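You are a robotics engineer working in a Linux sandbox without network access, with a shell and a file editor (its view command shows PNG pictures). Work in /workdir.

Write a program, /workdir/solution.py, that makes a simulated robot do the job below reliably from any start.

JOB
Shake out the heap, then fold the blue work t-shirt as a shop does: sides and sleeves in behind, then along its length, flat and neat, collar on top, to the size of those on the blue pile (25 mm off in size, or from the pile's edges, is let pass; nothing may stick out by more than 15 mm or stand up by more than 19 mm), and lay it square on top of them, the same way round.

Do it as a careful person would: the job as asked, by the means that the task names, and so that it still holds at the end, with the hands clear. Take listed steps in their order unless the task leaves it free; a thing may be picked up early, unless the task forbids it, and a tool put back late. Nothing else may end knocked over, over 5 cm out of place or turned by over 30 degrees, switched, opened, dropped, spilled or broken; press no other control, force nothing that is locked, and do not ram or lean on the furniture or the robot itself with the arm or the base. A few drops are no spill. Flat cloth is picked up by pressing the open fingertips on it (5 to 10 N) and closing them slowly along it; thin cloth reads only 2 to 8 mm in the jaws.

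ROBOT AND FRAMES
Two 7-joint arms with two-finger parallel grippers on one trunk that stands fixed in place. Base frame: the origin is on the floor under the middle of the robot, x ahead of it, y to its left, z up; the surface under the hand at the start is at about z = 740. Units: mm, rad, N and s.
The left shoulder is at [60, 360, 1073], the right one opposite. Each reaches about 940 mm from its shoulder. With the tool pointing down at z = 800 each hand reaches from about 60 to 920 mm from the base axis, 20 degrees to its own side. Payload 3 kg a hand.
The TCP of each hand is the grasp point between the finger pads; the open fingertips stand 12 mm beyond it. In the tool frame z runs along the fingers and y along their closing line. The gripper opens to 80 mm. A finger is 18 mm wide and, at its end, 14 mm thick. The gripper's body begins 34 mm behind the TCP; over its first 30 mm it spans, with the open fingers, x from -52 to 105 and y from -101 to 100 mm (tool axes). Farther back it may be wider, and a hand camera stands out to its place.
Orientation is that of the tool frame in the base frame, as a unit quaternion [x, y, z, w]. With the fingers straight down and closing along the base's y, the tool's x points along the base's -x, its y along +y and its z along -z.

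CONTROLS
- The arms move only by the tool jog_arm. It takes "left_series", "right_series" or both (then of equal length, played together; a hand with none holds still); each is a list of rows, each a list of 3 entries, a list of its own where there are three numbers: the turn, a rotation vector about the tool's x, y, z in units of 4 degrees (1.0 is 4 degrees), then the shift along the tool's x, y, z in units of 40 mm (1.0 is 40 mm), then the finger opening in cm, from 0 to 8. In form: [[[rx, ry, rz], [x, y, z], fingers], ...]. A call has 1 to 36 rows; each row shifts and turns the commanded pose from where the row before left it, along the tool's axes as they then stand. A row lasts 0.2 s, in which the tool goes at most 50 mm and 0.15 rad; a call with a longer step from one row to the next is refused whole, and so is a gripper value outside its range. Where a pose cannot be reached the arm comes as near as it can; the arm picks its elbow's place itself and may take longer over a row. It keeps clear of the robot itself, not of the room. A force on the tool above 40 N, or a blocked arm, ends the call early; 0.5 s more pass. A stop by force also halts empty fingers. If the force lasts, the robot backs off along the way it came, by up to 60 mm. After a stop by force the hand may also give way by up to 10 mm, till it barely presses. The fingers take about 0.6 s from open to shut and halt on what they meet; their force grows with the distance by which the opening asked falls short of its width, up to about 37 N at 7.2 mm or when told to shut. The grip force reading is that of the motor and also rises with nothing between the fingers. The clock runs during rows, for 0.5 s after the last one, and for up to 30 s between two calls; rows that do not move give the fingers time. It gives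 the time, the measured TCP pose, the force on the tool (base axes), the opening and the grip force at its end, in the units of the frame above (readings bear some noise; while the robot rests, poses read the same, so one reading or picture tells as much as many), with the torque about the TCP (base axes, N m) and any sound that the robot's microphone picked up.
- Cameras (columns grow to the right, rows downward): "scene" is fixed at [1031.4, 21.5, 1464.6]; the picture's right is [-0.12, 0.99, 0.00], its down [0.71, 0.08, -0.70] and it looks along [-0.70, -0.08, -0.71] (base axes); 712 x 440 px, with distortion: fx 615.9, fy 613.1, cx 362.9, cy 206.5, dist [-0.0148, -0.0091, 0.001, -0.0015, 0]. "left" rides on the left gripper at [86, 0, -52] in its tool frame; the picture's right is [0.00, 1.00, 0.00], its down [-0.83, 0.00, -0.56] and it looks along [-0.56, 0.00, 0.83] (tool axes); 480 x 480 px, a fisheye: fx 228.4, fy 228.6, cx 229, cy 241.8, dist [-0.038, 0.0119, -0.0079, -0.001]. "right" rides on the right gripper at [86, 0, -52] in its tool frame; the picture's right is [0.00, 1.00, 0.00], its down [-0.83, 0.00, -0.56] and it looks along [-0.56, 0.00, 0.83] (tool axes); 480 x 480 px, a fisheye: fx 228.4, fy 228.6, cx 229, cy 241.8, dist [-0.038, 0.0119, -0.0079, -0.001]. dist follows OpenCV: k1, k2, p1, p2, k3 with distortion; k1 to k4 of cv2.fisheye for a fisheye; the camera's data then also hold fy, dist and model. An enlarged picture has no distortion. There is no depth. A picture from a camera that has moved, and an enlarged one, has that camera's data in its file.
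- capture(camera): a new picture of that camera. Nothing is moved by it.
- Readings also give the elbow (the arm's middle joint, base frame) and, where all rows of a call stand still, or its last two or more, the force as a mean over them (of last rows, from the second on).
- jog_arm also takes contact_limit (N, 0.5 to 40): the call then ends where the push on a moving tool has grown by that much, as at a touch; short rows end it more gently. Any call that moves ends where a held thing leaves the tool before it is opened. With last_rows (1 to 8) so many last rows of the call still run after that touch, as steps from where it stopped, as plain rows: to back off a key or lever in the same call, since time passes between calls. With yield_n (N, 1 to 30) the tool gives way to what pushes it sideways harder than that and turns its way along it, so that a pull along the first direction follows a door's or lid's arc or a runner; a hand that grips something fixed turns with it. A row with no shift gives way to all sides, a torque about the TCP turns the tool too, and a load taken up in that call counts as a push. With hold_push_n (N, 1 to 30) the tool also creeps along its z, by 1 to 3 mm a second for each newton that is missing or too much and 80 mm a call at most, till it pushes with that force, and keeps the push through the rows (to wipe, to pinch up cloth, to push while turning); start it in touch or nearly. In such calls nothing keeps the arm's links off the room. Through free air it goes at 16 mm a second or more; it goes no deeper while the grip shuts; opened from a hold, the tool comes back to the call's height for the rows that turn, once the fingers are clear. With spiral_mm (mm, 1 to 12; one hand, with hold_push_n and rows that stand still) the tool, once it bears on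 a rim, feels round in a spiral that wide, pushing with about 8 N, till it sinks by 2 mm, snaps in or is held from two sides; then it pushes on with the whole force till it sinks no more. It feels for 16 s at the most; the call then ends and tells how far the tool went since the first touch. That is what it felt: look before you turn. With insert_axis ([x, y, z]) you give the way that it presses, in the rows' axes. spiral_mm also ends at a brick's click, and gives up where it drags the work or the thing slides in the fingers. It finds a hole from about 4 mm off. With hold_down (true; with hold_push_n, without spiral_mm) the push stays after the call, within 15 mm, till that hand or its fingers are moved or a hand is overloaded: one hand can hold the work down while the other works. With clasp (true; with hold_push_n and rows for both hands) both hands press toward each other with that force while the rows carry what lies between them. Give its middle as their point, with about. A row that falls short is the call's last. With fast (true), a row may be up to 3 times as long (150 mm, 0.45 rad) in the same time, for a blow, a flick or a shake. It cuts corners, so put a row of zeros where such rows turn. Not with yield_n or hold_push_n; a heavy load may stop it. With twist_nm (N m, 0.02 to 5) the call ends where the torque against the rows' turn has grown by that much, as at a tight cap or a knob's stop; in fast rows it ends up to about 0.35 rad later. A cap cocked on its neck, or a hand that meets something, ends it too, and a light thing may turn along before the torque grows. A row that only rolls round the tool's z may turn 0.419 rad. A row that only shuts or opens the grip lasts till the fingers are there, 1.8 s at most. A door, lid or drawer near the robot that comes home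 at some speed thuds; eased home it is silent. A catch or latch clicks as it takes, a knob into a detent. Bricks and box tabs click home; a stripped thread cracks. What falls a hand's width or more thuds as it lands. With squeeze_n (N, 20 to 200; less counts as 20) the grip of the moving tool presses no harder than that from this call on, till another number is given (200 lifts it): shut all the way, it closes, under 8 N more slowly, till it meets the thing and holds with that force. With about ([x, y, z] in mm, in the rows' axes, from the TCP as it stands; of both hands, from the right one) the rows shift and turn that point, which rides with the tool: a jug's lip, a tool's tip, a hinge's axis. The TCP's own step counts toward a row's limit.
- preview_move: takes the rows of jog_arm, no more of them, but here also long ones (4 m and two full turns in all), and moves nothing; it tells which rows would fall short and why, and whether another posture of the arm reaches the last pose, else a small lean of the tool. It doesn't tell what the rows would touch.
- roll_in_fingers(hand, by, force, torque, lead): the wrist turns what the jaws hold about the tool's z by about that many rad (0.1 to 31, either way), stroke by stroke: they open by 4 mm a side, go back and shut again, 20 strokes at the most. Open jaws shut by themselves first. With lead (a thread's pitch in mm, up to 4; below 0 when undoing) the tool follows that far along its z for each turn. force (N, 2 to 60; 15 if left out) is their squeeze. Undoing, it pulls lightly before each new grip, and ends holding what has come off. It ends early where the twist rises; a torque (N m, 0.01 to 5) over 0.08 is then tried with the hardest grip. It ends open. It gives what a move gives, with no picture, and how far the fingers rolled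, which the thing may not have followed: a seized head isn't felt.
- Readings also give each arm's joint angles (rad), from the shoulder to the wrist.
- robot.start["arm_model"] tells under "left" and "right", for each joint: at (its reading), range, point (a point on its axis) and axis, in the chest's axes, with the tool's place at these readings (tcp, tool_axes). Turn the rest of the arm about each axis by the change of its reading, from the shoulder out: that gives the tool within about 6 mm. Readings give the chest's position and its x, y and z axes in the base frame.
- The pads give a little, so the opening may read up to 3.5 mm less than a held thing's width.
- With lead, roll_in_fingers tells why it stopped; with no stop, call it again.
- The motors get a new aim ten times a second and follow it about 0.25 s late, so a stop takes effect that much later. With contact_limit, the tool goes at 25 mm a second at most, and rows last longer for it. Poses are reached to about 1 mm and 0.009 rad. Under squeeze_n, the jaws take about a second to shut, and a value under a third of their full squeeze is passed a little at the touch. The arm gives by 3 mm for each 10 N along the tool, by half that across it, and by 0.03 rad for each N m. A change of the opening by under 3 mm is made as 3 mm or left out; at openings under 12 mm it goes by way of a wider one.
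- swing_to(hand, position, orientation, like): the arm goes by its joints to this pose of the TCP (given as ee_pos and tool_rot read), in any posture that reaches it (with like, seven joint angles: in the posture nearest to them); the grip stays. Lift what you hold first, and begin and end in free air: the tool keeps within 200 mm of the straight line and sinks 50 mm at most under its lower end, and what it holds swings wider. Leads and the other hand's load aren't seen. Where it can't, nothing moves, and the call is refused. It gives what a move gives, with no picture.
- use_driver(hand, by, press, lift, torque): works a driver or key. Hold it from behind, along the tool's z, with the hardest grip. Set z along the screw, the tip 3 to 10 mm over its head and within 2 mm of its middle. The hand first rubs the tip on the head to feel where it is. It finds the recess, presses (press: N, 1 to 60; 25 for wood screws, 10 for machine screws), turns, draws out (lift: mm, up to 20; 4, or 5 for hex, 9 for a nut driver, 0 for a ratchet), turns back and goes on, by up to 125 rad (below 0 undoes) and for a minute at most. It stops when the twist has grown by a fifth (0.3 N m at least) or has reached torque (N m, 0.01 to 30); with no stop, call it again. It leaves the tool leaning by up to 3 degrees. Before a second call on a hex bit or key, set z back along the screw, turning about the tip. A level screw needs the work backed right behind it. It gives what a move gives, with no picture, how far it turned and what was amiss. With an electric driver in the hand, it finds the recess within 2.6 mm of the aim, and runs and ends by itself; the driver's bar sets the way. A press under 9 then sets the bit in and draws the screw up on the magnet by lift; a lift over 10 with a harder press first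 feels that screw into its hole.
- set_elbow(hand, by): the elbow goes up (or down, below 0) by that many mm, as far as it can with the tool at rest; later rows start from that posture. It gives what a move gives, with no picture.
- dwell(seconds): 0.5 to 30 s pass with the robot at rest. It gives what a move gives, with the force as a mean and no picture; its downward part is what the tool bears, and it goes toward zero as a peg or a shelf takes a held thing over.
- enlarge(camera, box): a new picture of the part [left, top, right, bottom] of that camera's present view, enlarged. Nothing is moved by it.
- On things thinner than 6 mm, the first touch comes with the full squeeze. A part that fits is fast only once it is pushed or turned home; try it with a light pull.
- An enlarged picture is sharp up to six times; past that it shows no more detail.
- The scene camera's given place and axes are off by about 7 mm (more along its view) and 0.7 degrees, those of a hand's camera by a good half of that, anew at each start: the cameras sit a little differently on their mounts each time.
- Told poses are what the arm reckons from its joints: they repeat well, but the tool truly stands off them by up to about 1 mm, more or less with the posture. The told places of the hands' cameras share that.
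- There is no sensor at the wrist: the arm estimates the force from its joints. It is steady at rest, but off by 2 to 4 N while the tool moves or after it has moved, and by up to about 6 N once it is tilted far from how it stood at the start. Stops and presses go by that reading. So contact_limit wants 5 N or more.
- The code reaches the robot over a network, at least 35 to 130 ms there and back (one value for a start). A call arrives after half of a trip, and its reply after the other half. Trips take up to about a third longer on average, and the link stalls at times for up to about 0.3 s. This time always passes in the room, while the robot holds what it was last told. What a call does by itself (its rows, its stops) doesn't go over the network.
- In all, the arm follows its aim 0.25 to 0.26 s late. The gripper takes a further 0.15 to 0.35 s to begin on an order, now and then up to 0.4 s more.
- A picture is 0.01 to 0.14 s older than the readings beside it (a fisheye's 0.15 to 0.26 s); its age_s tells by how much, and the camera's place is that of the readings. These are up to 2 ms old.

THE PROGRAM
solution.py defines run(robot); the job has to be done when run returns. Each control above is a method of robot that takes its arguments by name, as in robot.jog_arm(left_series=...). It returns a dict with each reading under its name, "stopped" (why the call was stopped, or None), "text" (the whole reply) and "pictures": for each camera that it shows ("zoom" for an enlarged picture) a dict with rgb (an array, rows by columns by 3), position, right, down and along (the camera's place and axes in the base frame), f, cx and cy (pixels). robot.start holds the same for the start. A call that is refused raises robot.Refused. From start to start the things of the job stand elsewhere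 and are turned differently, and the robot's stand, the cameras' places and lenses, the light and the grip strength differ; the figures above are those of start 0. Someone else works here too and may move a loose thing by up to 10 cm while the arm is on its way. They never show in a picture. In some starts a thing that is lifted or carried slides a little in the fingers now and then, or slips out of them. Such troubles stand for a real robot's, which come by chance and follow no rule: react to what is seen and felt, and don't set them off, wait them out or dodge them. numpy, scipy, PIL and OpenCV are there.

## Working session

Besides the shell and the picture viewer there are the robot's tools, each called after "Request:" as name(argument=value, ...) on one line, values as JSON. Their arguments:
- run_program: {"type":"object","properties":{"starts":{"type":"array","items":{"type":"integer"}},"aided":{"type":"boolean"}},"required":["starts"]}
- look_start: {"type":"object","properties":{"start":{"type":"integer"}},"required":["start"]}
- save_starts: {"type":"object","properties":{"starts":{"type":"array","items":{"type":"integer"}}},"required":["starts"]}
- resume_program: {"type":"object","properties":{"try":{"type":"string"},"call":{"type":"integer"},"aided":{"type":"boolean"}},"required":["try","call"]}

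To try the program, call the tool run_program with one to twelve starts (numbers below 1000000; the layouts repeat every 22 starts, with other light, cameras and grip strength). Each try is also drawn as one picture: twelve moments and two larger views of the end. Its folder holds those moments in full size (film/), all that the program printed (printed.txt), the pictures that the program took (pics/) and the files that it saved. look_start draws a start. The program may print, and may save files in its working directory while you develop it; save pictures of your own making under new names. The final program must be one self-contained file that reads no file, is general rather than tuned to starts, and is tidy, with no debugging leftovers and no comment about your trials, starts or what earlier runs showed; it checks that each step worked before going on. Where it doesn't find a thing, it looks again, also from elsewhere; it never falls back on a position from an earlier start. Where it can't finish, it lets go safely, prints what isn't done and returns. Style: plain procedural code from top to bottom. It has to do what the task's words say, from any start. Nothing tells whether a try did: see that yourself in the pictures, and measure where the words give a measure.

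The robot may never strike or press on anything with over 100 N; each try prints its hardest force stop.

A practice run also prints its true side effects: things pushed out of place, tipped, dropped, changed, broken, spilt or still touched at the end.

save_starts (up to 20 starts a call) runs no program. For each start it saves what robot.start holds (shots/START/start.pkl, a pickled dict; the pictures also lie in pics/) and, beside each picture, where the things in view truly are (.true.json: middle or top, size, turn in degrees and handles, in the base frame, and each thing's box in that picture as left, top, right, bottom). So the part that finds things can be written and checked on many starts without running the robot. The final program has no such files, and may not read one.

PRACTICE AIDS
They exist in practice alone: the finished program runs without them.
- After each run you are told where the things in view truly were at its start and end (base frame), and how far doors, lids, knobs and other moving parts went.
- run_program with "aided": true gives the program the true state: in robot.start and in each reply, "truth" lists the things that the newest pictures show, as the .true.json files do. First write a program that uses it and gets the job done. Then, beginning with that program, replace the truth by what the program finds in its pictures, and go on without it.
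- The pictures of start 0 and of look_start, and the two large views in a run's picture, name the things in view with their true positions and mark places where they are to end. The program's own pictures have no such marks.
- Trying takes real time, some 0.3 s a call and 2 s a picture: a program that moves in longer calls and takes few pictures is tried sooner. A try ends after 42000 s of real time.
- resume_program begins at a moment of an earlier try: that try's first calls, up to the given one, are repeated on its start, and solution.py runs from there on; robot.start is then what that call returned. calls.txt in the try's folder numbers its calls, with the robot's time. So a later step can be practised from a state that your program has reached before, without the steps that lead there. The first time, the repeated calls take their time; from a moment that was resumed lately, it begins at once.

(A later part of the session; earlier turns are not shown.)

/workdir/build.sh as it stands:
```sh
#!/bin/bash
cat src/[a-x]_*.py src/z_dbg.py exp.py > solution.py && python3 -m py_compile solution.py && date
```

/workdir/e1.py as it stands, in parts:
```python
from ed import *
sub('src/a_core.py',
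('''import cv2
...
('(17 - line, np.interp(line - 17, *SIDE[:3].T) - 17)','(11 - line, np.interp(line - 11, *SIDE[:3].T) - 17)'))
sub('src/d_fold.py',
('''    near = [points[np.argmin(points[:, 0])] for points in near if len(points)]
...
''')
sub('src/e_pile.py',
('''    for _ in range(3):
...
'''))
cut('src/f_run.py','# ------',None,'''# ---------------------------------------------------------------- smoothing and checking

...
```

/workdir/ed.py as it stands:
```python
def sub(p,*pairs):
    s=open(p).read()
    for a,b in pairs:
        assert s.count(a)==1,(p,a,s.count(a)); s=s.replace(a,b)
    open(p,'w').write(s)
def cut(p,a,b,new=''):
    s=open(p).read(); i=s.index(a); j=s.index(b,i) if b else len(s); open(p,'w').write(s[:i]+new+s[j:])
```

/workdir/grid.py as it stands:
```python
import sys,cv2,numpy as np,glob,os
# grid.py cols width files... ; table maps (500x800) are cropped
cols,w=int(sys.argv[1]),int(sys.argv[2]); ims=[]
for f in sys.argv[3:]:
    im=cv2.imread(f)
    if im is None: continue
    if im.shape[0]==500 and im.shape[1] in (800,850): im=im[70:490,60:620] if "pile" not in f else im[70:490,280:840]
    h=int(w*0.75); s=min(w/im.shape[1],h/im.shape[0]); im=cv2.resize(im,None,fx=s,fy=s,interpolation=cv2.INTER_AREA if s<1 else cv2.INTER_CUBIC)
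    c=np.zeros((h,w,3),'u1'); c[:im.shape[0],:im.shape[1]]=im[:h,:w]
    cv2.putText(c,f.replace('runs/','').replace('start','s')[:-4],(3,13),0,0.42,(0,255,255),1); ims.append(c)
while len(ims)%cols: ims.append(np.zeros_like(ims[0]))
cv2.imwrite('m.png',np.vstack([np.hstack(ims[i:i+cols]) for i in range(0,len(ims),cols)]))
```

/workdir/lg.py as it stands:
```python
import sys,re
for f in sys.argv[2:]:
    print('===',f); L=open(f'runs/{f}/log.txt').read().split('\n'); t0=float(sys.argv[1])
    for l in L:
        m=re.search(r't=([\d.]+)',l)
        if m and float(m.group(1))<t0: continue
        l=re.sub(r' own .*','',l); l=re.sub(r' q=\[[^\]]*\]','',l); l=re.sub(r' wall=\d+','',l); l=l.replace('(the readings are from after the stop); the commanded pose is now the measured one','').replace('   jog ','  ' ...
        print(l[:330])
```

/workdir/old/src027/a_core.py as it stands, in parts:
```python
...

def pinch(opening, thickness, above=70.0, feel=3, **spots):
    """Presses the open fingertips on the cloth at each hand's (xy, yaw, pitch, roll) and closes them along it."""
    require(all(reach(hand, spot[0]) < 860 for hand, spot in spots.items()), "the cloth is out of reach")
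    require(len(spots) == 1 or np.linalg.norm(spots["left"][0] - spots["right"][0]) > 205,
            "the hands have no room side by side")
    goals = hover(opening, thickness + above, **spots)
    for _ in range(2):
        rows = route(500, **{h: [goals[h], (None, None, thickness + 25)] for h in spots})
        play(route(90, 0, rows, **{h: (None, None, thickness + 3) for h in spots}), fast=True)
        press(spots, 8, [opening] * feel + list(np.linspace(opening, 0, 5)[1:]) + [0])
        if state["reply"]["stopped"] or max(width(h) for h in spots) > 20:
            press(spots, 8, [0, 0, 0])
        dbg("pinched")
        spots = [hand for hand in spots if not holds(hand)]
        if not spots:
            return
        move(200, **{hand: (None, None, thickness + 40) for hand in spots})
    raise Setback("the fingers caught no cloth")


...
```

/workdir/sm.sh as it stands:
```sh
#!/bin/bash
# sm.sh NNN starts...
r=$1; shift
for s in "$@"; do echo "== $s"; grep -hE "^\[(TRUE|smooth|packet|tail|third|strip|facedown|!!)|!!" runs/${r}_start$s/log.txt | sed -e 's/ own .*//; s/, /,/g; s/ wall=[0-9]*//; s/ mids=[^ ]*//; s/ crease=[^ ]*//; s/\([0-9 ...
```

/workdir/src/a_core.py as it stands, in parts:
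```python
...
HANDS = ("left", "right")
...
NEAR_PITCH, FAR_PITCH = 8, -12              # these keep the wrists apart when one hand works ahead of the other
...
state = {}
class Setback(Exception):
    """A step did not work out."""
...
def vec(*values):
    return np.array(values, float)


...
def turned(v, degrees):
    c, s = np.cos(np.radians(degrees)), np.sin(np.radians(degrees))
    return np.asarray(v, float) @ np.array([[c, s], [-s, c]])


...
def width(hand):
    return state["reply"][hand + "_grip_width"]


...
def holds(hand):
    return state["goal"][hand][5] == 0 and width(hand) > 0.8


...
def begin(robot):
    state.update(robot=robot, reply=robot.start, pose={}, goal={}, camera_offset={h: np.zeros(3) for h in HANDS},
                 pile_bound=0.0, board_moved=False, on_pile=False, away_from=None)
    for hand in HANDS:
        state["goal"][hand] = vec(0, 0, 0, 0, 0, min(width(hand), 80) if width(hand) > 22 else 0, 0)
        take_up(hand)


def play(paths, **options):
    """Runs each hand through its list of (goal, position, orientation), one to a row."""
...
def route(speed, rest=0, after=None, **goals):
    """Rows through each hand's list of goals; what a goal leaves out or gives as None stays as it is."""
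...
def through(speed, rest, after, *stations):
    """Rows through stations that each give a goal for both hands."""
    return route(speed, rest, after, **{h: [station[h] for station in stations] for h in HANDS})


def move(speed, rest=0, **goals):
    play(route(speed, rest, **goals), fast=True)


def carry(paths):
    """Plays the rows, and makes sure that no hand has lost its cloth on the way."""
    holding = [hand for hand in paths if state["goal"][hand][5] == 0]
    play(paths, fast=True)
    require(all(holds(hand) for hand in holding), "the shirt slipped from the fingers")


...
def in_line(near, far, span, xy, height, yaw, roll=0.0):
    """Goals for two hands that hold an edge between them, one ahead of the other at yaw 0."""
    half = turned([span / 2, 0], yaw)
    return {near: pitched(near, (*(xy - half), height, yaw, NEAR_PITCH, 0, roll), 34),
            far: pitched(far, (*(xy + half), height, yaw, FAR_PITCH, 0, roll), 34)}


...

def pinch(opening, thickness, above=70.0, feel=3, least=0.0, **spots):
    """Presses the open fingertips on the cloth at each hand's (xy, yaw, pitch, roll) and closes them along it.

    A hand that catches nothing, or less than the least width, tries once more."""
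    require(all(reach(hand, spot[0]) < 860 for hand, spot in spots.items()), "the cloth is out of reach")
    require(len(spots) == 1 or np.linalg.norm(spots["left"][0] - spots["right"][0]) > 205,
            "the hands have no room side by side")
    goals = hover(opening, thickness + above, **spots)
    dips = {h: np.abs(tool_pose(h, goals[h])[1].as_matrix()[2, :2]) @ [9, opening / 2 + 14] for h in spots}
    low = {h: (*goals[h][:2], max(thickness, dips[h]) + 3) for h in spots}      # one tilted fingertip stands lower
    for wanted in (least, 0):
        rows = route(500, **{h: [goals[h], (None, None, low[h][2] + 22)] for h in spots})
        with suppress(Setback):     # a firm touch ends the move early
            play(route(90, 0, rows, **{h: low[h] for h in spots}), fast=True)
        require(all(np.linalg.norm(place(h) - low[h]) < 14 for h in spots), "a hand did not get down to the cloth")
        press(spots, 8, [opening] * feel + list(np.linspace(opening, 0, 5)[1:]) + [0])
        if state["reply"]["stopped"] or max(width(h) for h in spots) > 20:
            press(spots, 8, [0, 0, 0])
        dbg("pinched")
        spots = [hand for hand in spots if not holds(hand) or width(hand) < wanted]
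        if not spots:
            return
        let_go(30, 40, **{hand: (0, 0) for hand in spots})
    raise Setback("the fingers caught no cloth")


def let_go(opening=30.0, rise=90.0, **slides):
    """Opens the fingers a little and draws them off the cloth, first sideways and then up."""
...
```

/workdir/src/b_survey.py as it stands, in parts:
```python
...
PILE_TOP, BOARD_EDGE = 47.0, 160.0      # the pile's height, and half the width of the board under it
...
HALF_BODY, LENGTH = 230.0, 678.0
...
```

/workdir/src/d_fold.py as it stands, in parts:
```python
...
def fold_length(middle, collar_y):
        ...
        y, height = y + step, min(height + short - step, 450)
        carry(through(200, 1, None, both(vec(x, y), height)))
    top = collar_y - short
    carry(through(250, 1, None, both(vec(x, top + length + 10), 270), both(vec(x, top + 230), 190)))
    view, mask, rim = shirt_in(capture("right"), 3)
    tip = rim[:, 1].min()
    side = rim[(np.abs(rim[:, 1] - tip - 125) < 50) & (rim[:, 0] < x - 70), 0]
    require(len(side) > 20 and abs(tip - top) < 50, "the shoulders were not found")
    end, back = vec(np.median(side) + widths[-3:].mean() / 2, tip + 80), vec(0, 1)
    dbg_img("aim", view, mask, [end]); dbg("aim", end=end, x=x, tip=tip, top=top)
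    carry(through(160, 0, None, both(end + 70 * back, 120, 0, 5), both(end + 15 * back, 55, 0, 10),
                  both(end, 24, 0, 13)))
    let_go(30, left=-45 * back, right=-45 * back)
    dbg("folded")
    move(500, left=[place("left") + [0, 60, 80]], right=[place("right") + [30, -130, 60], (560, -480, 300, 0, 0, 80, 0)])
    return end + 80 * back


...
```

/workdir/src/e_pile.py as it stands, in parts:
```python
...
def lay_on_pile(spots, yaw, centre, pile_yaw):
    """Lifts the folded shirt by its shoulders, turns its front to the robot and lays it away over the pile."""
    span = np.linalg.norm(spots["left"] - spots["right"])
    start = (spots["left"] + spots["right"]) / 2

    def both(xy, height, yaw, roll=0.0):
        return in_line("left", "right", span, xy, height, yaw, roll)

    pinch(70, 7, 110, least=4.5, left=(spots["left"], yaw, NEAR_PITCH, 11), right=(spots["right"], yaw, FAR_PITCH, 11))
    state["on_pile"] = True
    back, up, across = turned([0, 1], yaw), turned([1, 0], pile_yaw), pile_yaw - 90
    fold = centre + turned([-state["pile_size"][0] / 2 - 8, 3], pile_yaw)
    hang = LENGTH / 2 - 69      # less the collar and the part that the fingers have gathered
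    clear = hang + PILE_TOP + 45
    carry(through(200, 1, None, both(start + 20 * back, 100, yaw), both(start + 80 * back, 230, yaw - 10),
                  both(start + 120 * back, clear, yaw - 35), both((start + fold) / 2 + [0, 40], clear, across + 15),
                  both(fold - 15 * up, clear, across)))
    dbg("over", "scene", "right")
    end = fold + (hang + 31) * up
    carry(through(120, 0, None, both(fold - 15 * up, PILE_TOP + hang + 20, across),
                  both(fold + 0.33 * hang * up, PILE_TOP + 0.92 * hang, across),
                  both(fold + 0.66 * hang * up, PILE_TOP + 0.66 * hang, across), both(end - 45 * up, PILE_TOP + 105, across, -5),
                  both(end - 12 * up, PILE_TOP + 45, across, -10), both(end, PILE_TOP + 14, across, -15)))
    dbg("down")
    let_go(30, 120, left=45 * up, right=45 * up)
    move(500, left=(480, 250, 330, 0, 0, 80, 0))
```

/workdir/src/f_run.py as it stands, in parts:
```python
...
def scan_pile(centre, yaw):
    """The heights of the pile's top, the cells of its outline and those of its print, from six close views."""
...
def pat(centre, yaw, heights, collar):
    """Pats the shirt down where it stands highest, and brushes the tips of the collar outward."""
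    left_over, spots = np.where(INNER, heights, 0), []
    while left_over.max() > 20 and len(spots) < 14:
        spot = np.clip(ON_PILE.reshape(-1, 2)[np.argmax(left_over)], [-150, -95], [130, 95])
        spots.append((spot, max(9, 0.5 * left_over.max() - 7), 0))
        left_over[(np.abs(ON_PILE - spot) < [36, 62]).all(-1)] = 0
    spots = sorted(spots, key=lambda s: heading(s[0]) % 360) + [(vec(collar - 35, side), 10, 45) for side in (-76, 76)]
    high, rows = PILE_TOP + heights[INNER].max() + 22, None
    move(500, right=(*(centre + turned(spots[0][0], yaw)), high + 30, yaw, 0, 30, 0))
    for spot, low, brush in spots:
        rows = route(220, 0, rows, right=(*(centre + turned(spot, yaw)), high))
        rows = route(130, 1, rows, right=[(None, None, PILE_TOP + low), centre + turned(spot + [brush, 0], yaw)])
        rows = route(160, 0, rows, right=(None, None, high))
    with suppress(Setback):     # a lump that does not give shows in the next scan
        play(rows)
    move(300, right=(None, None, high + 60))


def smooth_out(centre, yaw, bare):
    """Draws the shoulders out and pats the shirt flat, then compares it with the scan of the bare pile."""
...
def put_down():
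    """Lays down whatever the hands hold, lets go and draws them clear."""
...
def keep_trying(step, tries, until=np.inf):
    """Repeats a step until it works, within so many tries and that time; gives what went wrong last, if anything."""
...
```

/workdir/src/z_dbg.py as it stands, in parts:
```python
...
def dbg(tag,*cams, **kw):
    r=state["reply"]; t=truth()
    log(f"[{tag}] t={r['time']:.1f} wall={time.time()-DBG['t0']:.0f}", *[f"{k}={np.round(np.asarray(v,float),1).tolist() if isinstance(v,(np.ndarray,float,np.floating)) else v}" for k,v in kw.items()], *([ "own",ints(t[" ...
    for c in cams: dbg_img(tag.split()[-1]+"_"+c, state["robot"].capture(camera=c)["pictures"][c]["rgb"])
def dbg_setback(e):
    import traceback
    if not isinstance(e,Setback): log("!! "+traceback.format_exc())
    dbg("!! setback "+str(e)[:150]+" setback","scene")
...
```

View /workdir/m2.png

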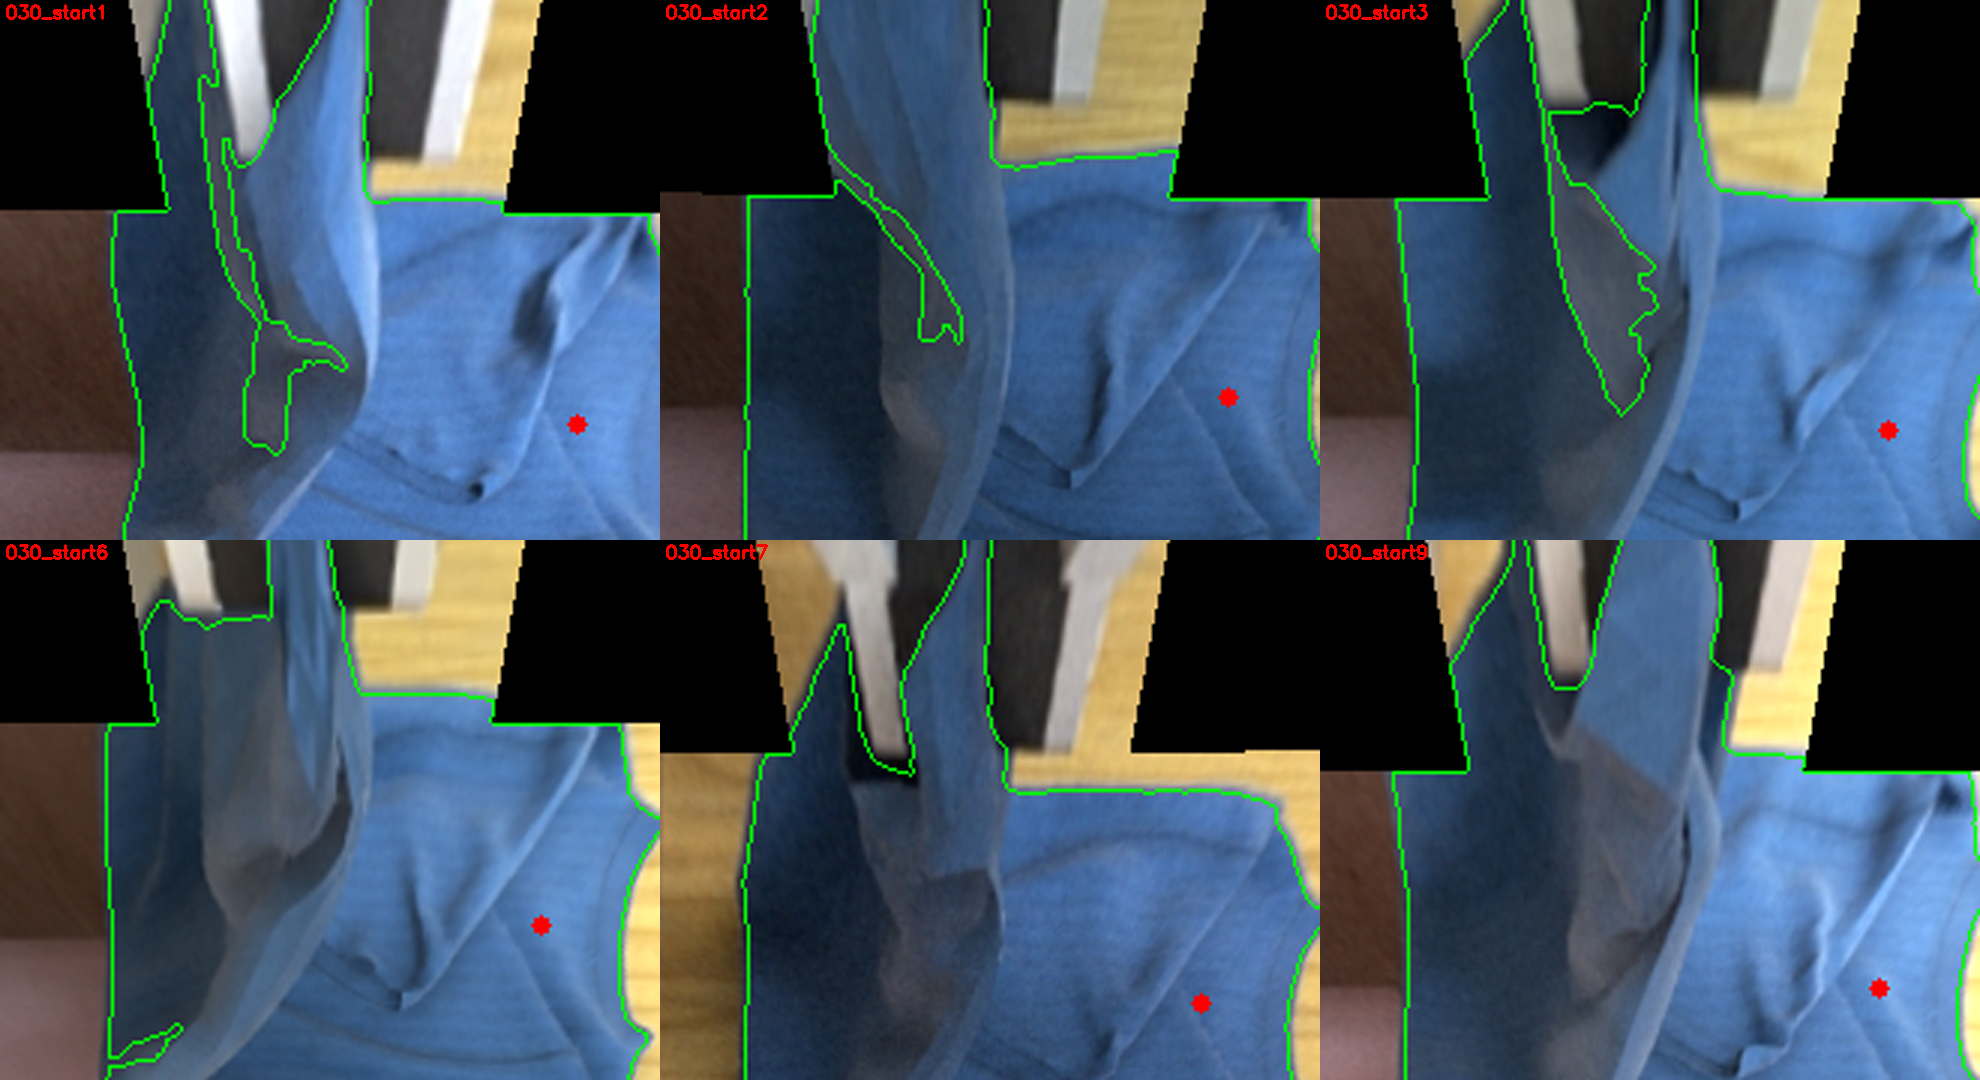

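View /workdir/m.png

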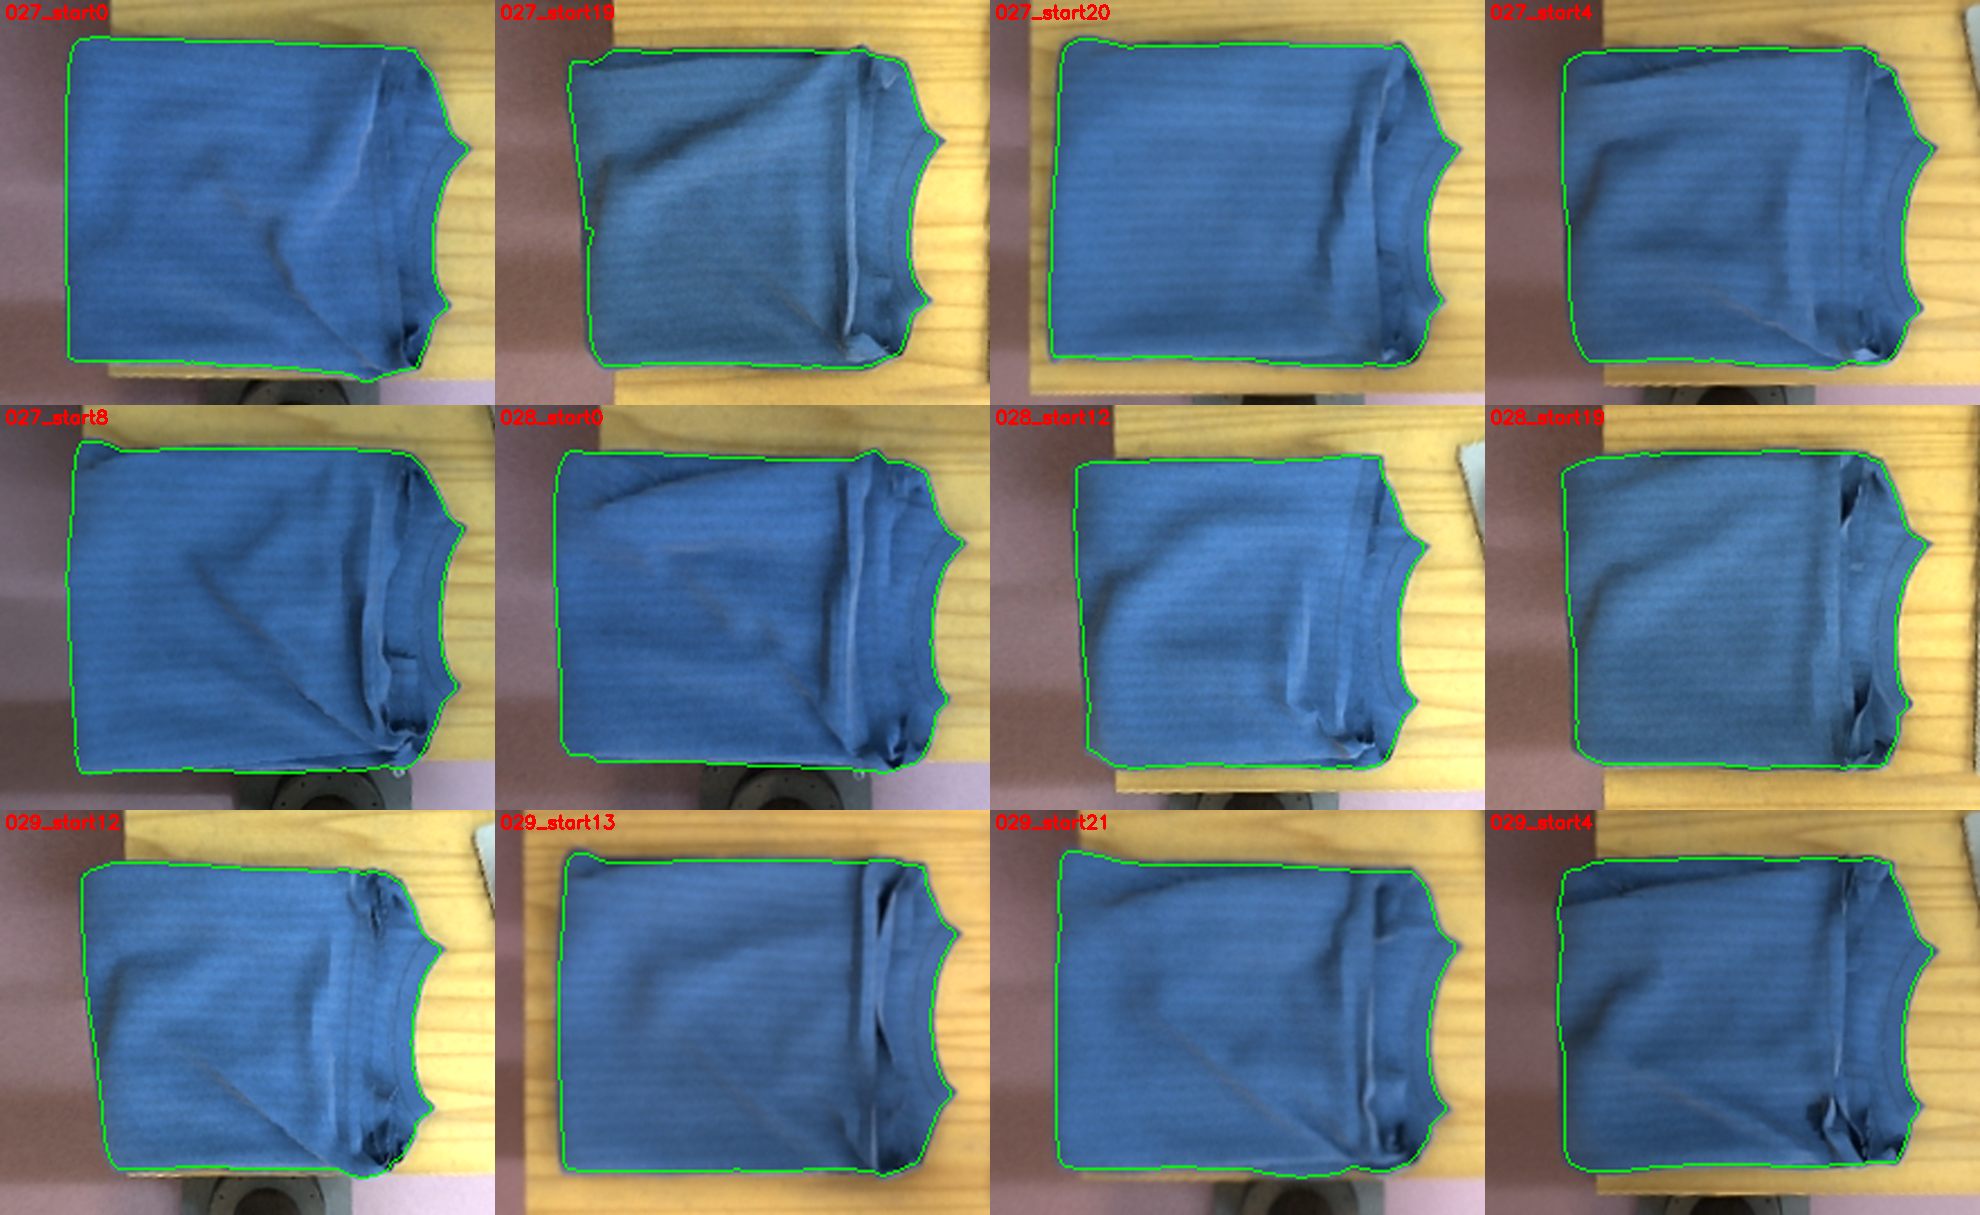

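```bash
cd /workdir && python3 lg.py 281 030_start2 | cut -c1-200 | head -22;  python3 lg.py 265 030_start9 | cut -c1-200 | head -14; ./sm.sh 029 4 12 13 21 | grep -E "==|smooth"; ./sm.sh 028 0 19 | grep -E "==|smooth"; python3 grid.py 6 330 runs/030_start2/scan[234].png runs/030_start3/scan[234].png
```

```text
=== 030_start2
  t=282.0 rows=4 | r [605,-299,1001] err=[0,1,-1] 0.4deg F=[0,-2,1] w=79.9 
[smooth] t=282.0 base=51.0 top=34.0 median=22.0 shorts=[17.1,14.1] shift=[-15.5,17.2] box=[-176.0,-142.0,164.0,158.0]
[TRUE] t=282.0 top=38.0 centre=[-20,3] corners=[[-164,153],[-166,-138],[153,-137],[151,139]] hem/cuffs=[[145,58],[134,-89],[-3,37],[-9,-22]] neck=[143,-6]
  t=284.8 rows=4 | r [634,-464,834] err=[-1,-1,0] 0.2deg F=[1,0,1] w=14.2 
  t=285.9 rows=2 | r [637,-463,816] err=[1,0,1] 0.3deg F=[0,-1,1] w=14.2 
  t=288.5 rows=0 | r [643,-461,812] err=[7,2,-3] 0.4deg F=[-2,-3,4] w=14.2 
  t=289.5 rows=2 | r [643,-460,877] err=[0,1,-2] 0.5deg F=[1,-1,-1] w=14.2 
  t=290.9 rows=3 | r [565,-276,835] err=[-1,0,1] 0.2deg F=[2,-2,1] w=14.2 
  t=291.9 rows=2 | r [566,-276,815] err=[0,0,0] 0.5deg F=[0,-2,2] w=14.2 
  t=294.4 rows=0 | r [571,-274,810] err=[5,2,-6] 0.5deg F=[-2,-3,5] w=14.2 
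  t=295.4 rows=2 | r [571,-273,878] err=[0,0,-1] 0.5deg F=[1,-1,1] w=14.2 
  t=296.8 rows=1 | r [592,-271,885] err=[0,0,0] 0.2deg F=[1,-1,1] w=30.2 
  t=304.7 rows=124 | r [416,-368,832] err=[0,0,0] 0.3deg F=[0,-1,1] w=30.2 
  t=312.5 rows=124 | r [526,-500,810] err=[1,1,2] 0.2deg F=[-1,-1,5] w=30.2 
  t=320.3 rows=124 | r [652,-431,810] err=[0,1,2] 0.2deg F=[1,-2,1] w=30.2 
  t=324.1 rows=124 | r [639,-273,856] err=[0,1,1] 0.1deg F=[0,-2,0] w=30.2 
  t=324.9 rows=1 | r [639,-274,915] err=[0,-1,0] 0.2deg F=[0,-2,1] w=30.2 
  t=326.3 rows=4 | r [476,-342,1002] err=[-1,1,0] 0.4deg F=[1,-2,2] w=79.9 
  t=327.6 rows=3 | r [522,-417,1002] err=[1,0,0] 0.2deg F=[3,-1,1] w=79.9 
  t=329.1 rows=4 | r [538,-528,1002] err=[1,0,0] 0.3deg F=[0,-1,1] w=79.9 
  t=330.6 rows=4 | r [676,-459,1002] err=[0,0,0] 0.3deg F=[2,-1,2] w=79.9 
=== 030_start9
  t=265.3 rows=4 | r [613,-291,1002] err=[0,0,0] 0.3deg F=[-1,0,0] w=79.9 
[smooth] t=265.3 base=47.0 top=36.0 median=20.0 shorts=[15.4,4.3] shift=[-9.3,13.9] box=[-176.0,-134.0,174.0,162.0]
[TRUE] t=265.3 top=39.0 centre=[-18,6] corners=[[-158,158],[-176,-125],[135,-128],[155,133]] hem/cuffs=[[149,51],[130,-46],[9,52],[3,-41]] neck=[145,-4]
  t=268.2 rows=4 | r [628,-465,835] err=[0,-1,1] 0.2deg F=[-1,0,0] w=14.3 
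  t=269.2 rows=2 | r [628,-464,815] err=[0,0,0] 0.5deg F=[0,0,1] w=14.3 
  t=271.8 rows=0 | r [634,-462,809] err=[6,2,-6] 0.4deg F=[-3,0,4] w=14.3 
  t=272.8 rows=2 | r [635,-462,877] err=[1,0,-2] 0.2deg F=[-1,0,0] w=14.3 
  t=273.7 rows=2 | r [559,-373,887] err=[0,0,0] 0.2deg F=[-1,0,-1] w=30.3 
  t=281.7 rows=125 | r [432,-342,832] err=[0,1,0] 0.3deg F=[-1,0,-1] w=30.3 
  t=282.8 rows=2 | r [433,-342,917] err=[1,0,0] 0.3deg F=[-1,0,-1] w=30.3 
  t=284.1 rows=4 | r [481,-319,1003] err=[-1,1,1] 0.1deg F=[-1,-1,0] w=80.1 
  t=285.4 rows=3 | r [517,-399,1002] err=[0,-1,0] 0.1deg F=[-1,0,-1] w=80.1 
  t=286.8 rows=4 | r [520,-511,1002] err=[0,0,0] 0.2deg F=[0,0,-1] w=80.1 
== 4
[smooth] t=271.0 base=35.0 top=38.0 median=26.0 shorts=[1,2] shift=[-2,23] box=[-174,-142,172,148]
[smooth] t=310.0 base=35.0 top=30.0 median=20.0 shorts=[1,2] shift=[-2,25] box=[-176,-142,172,148]
[smooth] t=349.2 base=35.0 top=28.0 median=20.0 shorts=[-1,-1] shift=[1,25] box=[-176,-142,174,148]
== 12
[smooth] t=284.0 base=47.0 top=32.0 median=20.0 shorts=[1,-4] shift=[2,26] box=[-166,-142,180,148]
[smooth] t=323.2 base=47.0 top=26.0 median=16.0 shorts=[-3,-4] shift=[4,25] box=[-168,-144,176,148]
== 13
[smooth] t=269.6 base=53.0 top=28.0 median=20.0 shorts=[10,7] shift=[-9,6] box=[-170,-150,162,146]
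[smooth] t=321.0 base=53.0 top=26.0 median=18.0 shorts=[-15,-17] shift=[16,2] box=[-168,-152,178,144]
== 21
[smooth] t=269.8 base=45.0 top=36.0 median=24.0 shorts=[9,15] shift=[-13,15] box=[-174,-150,166,144]
[smooth] t=320.6 base=45.0 top=38.0 median=24.0 shorts=[-6,-16] shift=[12,11] box=[-166,-150,178,144]
[smooth] t=362.3 base=45.0 top=30.0 median=22.0 shorts=[-7,-12] shift=[10,9] box=[-166,-150,176,144]
== 0
[smooth] t=272.9 base=47.0 top=40.0 median=28.0 shorts=[0,-3] shift=[1,19] box=[-168,-142,174,142]
[smooth] t=309.9 base=47.0 top=34.0 median=22.0 shorts=[1,-1] shift=[-0,20] box=[-172,-142,174,142]
[smooth] t=346.7 base=47.0 top=34.0 median=20.0 shorts=[1,-0] shift=[-0,19] box=[-172,-142,172,142]
[smooth] t=382.0 base=47.0 top=32.0 median=20.0 shorts=[1,-1] shift=[0,19] box=[-172,-142,172,142]
[smooth] t=418.9 base=47.0 top=32.0 median=20.0 shorts=[0,-0] shift=[0,17] box=[-172,-142,172,142]
== 19
[smooth] t=280.6 base=45.0 top=34.0 median=24.0 shorts=[-7,-11] shift=[9,23] box=[-166,-142,176,144]
[smooth] t=316.3 base=45.0 top=28.0 median=20.0 shorts=[-8,-11] shift=[10,24] box=[-166,-144,180,144]
```

View /workdir/m.png

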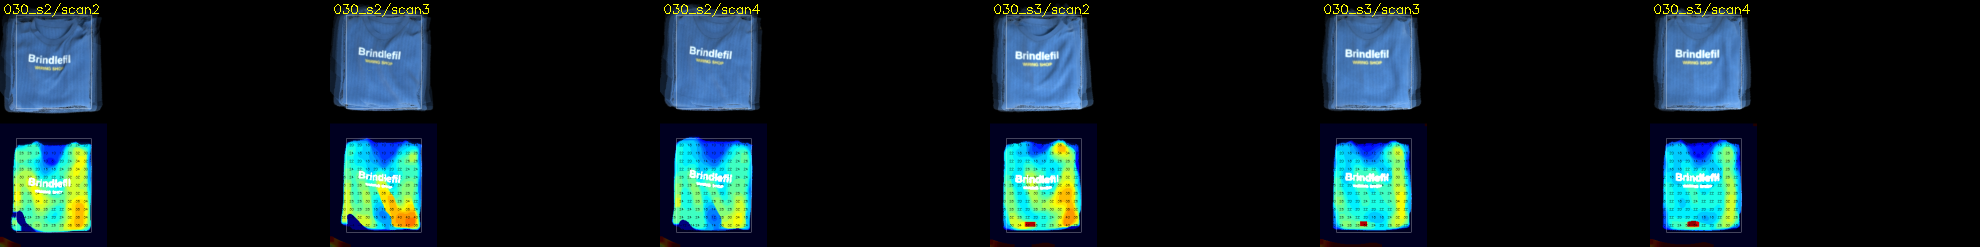

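```bash
cd /workdir && python3 - <<'E'
from ed import *
sub('src/d_fold.py',
('''    end, back = vec(np.median(side) + widths[-3:].mean() / 2, tip + 80), vec(0, 1)
''','''    x = np.median(side) + widths[-3:].mean() / 2
    neck = min(rim[np.abs(rim[:, 0] - x) < 15, 1].min(), tip + 30)
    end, back = vec(x, neck + 55), vec(0, 1)
'''),
("x=x, tip=tip, top=top","x=x, tip=tip, top=top, neckrim=neck"),
('''both(end + 70 * back, 120, 0, 5), both(end + 15 * back, 55, 0, 10),
                  both(end, 24, 0, 13)))''','''both(end + 70 * back, 120, 0, 5), both(end + 15 * back, 55, -1, 10),
                  both(end, 24, -2, 13)))'''))
sub('src/a_core.py',
("feel=3, least=0.0, **spots","feel=3, **spots"),
("A hand that catches nothing, or less than the least width, tries once more.","A hand that catches nothing tries once more."),
("    for wanted in (least, 0):\n","    for _ in range(2):\n"),
("if not holds(hand) or width(hand) < wanted]","if not holds(hand)]"))
cut('src/e_pile.py','    start = (spots["left"] + spots["right"]) / 2\n','    dbg("over"','''    back, up, across = turned([0, 1], yaw), turned([1, 0], pile_yaw), pile_yaw - 90

    def both(xy, height, yaw, roll=0.0):
        return in_line("left", "right", span, xy, height, yaw, roll)

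    for depth in (0, 22, 36):
        start = (spots["left"] + spots["right"]) / 2 + depth * back
        pinch(70, 7, 110, left=(spots["left"] + depth * back, yaw, NEAR_PITCH, 11),
              right=(spots["right"] + depth * back, yaw, FAR_PITCH, 11))
        play(through(200, 1, None, both(start + 20 * back, 100, yaw)))
        dbg("lifted")
        if min(width(hand) for hand in HANDS) > 4.5:    # the shoulder alone, without the hem, is thinner
            break
        play(through(150, 0, None, both(start - 5 * back, 16, yaw, 11)))
        let_go(40, left=-30 * back, right=-30 * back)
    else:
        raise Setback("the fingers did not catch both halves of the shirt")
    state["on_pile"] = True
    fold = centre - (state["pile_size"][0] / 2 + 8) * up
    hang = LENGTH / 2 - 69 - 0.7 * depth    # less the collar and the part that the fingers have gathered
    clear = hang + PILE_TOP + 45
    carry(through(200, 1, None, both(start + 80 * back, 230, yaw - 10), both(start + 120 * back, clear, yaw - 35),
                  both((start + fold) / 2 + [0, 40], clear, across + 15), both(fold - 15 * up, clear, across)))
''')
sub('src/f_run.py',
("(vec(collar - 35, side), 10, 45)","(vec(collar - 35, side), 19, 45)"),
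('''        rows = route(130, 1, rows, right=[(None, None, PILE_TOP + low), centre + turned(spot + [brush, 0], yaw)])
''','''        rows = route(130, 1, rows, right=[(None, None, PILE_TOP + low),
                                          (*(centre + turned(spot + [brush, 0], yaw)), PILE_TOP + low - 0.27 * brush)])
'''))
E
sed -n 66,105p src/e_pile.py; grep -n "" runs/030_start1/calls.txt | awk -F'[ :]' 'NR>95 && NR<135' | cut -c1-140; cat exp026.py | head -40
```

```text
        centre, yaw = find_board(height)
    dbg_result(); dbg("pushed", off=centre - goal, yaw=yaw, home_yaw=state["pile_yaw"])
    require(np.linalg.norm(centre - goal) < 40, "the board did not go where it was pushed")
    return centre, yaw


def lay_on_pile(spots, yaw, centre, pile_yaw):
    """Lifts the folded shirt by its shoulders, turns its front to the robot and lays it away over the pile."""
    span = np.linalg.norm(spots["left"] - spots["right"])
    back, up, across = turned([0, 1], yaw), turned([1, 0], pile_yaw), pile_yaw - 90

    def both(xy, height, yaw, roll=0.0):
        return in_line("left", "right", span, xy, height, yaw, roll)

    for depth in (0, 22, 36):
        start = (spots["left"] + spots["right"]) / 2 + depth * back
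        pinch(70, 7, 110, left=(spots["left"] + depth * back, yaw, NEAR_PITCH, 11),
              right=(spots["right"] + depth * back, yaw, FAR_PITCH, 11))
        play(through(200, 1, None, both(start + 20 * back, 100, yaw)))
        dbg("lifted")
        if min(width(hand) for hand in HANDS) > 4.5:    # the shoulder alone, without the hem, is thinner
            break
        play(through(150, 0, None, both(start - 5 * back, 16, yaw, 11)))
        let_go(40, left=-30 * back, right=-30 * back)
    else:
        raise Setback("the fingers did not catch both halves of the shirt")
    state["on_pile"] = True
    fold = centre - (state["pile_size"][0] / 2 + 8) * up
    hang = LENGTH / 2 - 69 - 0.7 * depth    # less the collar and the part that the fingers have gathered
    clear = hang + PILE_TOP + 45
    carry(through(200, 1, None, both(start + 80 * back, 230, yaw - 10), both(start + 120 * back, clear, yaw - 35),
                  both((start + fold) / 2 + [0, 40], clear, across + 15), both(fold - 15 * up, clear, across)))
    dbg("over", "scene", "right")
    end = fold + (hang + 31) * up
    carry(through(120, 0, None, both(fold - 15 * up, PILE_TOP + hang + 20, across),
                  both(fold + 0.33 * hang * up, PILE_TOP + 0.92 * hang, across),
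                  both(fold + 0.66 * hang * up, PILE_TOP + 0.66 * hang, across), both(end - 45 * up, PILE_TOP + 105, across, -5),
                  both(end - 12 * up, PILE_TOP + 45, across, -10), both(end, PILE_TOP + 14, across, -15)))
    dbg("down")
    let_go(30, 120, left=45 * up, right=45 * up)
96:96 222.9 s jog_arm
97:97 223.0 s capture
98:98 224.5 s jog_arm
99:99 224.6 s capture
100:100 226.0 s jog_arm
101:101 226.1 s capture
102:102 227.5 s jog_arm
103:103 227.6 s capture
104:104 229.1 s jog_arm
105:105 229.2 s capture
106:106 230.4 s jog_arm
107:107 230.5 s capture
108:108 231.9 s jog_arm
109:109 232.1 s capture
110:110 234.3 s jog_arm
111:111 238.7 s swing_to
112:112 239.9 s jog_arm
113:113 240.0 s capture
114:114 241.5 s jog_arm
115:115 243.5 s jog_arm
116:116 253.1 s jog_arm
117:117 259.1 s jog_arm
118:118 259.2 s capture
119:119 259.4 s capture
120:120 264.5 s jog_arm
121:121 270.7 s jog_arm
122:122 272.1 s jog_arm
123:123 275.0 s jog_arm
124:124 277.2 s jog_arm
125:125 277.3 s capture
126:126 278.6 s jog_arm
127:127 278.7 s capture
128:128 280.1 s jog_arm
129:129 280.2 s capture
130:130 281.6 s jog_arm
131:131 281.7 s capture
132:132 283.0 s jog_arm
133:133 283.1 s capture
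134:134 284.5 s jog_arm
def print_at(picture, centre, yaw, height):
    view = from_above(picture, height)[0]
    local = turned(XY - centre, -yaw)
    inside = (np.abs(local) < [130, 115]).all(-1)
    red = view[..., 0].astype(float)
    points = local[inside & (red > 1.6 * np.median(red[inside]) + 12)]
    w, v = np.linalg.eigh(np.cov(points.T))
    return points.mean(0), near_angle(heading(v[:, 1]) - 90, 0, 180)
def tug(spot, shift, yaw, top, force=5):
    move(500, right=[(*spot, top + 80, yaw, 0, 14, 0), (None, None, top + 30)])
    move(90, right=(None, None, top + 14))
    a=measured("right")[1].inv().apply([*shift, 0]) / 40 / 5
    state["reply"] = state["robot"].jog_arm(right_series=[[[0, 0, 0], [0, 0, 0], 1.4]] * 5 + [[[0, 0, 0], a.tolist(), 1.4]] * 5, hold_push_n=force)
    dbg_reply({"right": []}); take_up("right")
    move(200, right=(None, None, top + 80))
def pat(spots, low, high, yaw):
    goals={h:[g for p in s for g in ((*p,high,yaw,0,80,0),(*p,low),(*p,low),(*p,high))] for h,s in spots.items()}
    move(500, **{h:[(*g[0][:2],high+60,*g[0][3:]),g[0]] for h,g in goals.items()})
    try: play(route(110, **goals))
    except Setback as e: log("!! pat",e)
    move(400, **{h:(None,None,high+100) for h in goals})
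def attempt():
    middle = fold_far_side(*spread_face_down())
    move(500,right=[place("right")+[0,-100,100],(520,-520,300,0,0,80,0)])
    dbg_views("strip0", "left", middle + [0, 110])
    if state["near"] > 320:
        view, _, rim = look_along(middle + [30, 0], 7)
        (crease, up, out), along, across, widths = strip_frame(rim)
        P=lambda a:crease+(along.min()+a)*up+(np.median(widths)-20)*out
        pat({"left":[P(a) for a in (70,117,258,305)],"right":[P(a) for a in (370,417,558,590)]},7,40,heading(out))
        move(500,right=(520,-520,300,0,0,80,0))
        dbg_views("strip1", "left", middle + [0, 110])
    spots, yaw, hang, collar_y = measure_packet(fold_length(middle, collar_station()))
    state["pile_bound"] = collar_y - 15
    dbg_views("packet", "left", (spots["left"] + spots["right"]) / 2 + [0, 100])
    move(500, left=(480, 300, 330, 0, 0, 80, 0))
    state["pile"], state["pile_yaw"] = find_board(PILE_TOP)
    centre, pile_yaw = push_board(pile_station(min(collar_y, -60))[0], -1, 4, PILE_TOP)
    ref = print_at(capture("right"), centre, pile_yaw, PILE_TOP)
    lay_on_pile(spots, yaw, hang, centre, pile_yaw)
```

```bash
cd /workdir && python3 - <<'E'
import pickle
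P,st,tr=pickle.load(open('runs/030_start1/k20.pkl','rb'))
keep={k:(v.tolist() if hasattr(v,'tolist') else v) for k,v in st.items() if k not in('pose','goal','camera_offset')}
off={h:v.tolist() for h,v in st['camera_offset'].items()}
open('exp.py','w').write(f'''real_run = run
def run(robot):
    if robot.start["time"] < 1: return real_run(robot)
    begin(robot)
    state.update({{k:(np.array(v) if isinstance(v,list) else v) for k,v in {keep!r}.items()}})
    state["camera_offset"]={{h:np.array(v) for h,v in {off!r}.items()}}
    centre, yaw = vec(478.8,-385.4), 3.3
    try:
        bare = scan_pile(centre, yaw)
        move(500, right=(560, -480, 300, 0, 0, 80, 0))
        lay_on_pile({{"left":vec(356.8,-120),"right":vec(570.9,-122.1)}}, -1.8, centre, yaw)
        smooth_out(centre, yaw, bare)
    except Setback as e:
        dbg_setback(e); put_down()
    dbg("!! now test clearing")
    print(keep_trying(fold_onto_pile, 4, 520))
''')
print(keep)
E
./build.sh
```

```text
{'pile_bound': -185.0, 'board_moved': True, 'on_pile': False, 'away_from': None, 'pile': [471.1030514795496, -774.3450131494528], 'pile_now': [478.80995895572437, -385.373643903413], 'pile_yaw': -3.927849471749397, 'pile_size': [343.6433867811118, 274.42389592372524], 'breadth': 268.42389592372524, 'pile_left': -216.31026131567322, 'near': 248.0, 'left': 178.0}
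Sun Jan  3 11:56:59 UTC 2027
```

Request:
resume_program(try="030_start1", call=114, aided=true)

```text
start 1: the program ran to its end; ended at 444 s after 126 calls; force stops 0; side effects: none; picture: runs/031_start1/film.png
truly, at the start (base frame, mm): blue work t-shirt middle [536.0, 62.0, 784.0], its own corners (two of the hem, then the upper outer ends) [[516.0, 155.0, 744.0], [557.0, 54.0, 742.0], [398.0, 125.0, 752.0], [588.0, 139.0, 741.0]], the middle of its top edge [519.0, -52.0, 744.0], 12% lying open
truly, at the end (base frame, mm): blue work t-shirt middle [475.0, -790.0, 802.0], its own corners (two of the hem, then the upper outer ends) [[553.0, -685.0, 810.0], [590.0, -837.0, 812.0], [522.0, -762.0, 812.0], [432.0, -637.0, 775.0]], the middle of its top edge [435.0, -942.0, 767.0], 28% lying open; folded blue t-shirt middle [508.0, -781.0, 777.0], turned -86.0 degrees; folded blue t-shirt middle [524.0, -766.0, 757.0], turned -88.0 degrees; shirt board middle [516.0, -772.0, 744.0], turned -86.0 degrees
Setback: the shirt was not found
Setback: the shirt was not found
Setback: the shirt was not found
Setback: the shirt was not found
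the shirt was not found
```

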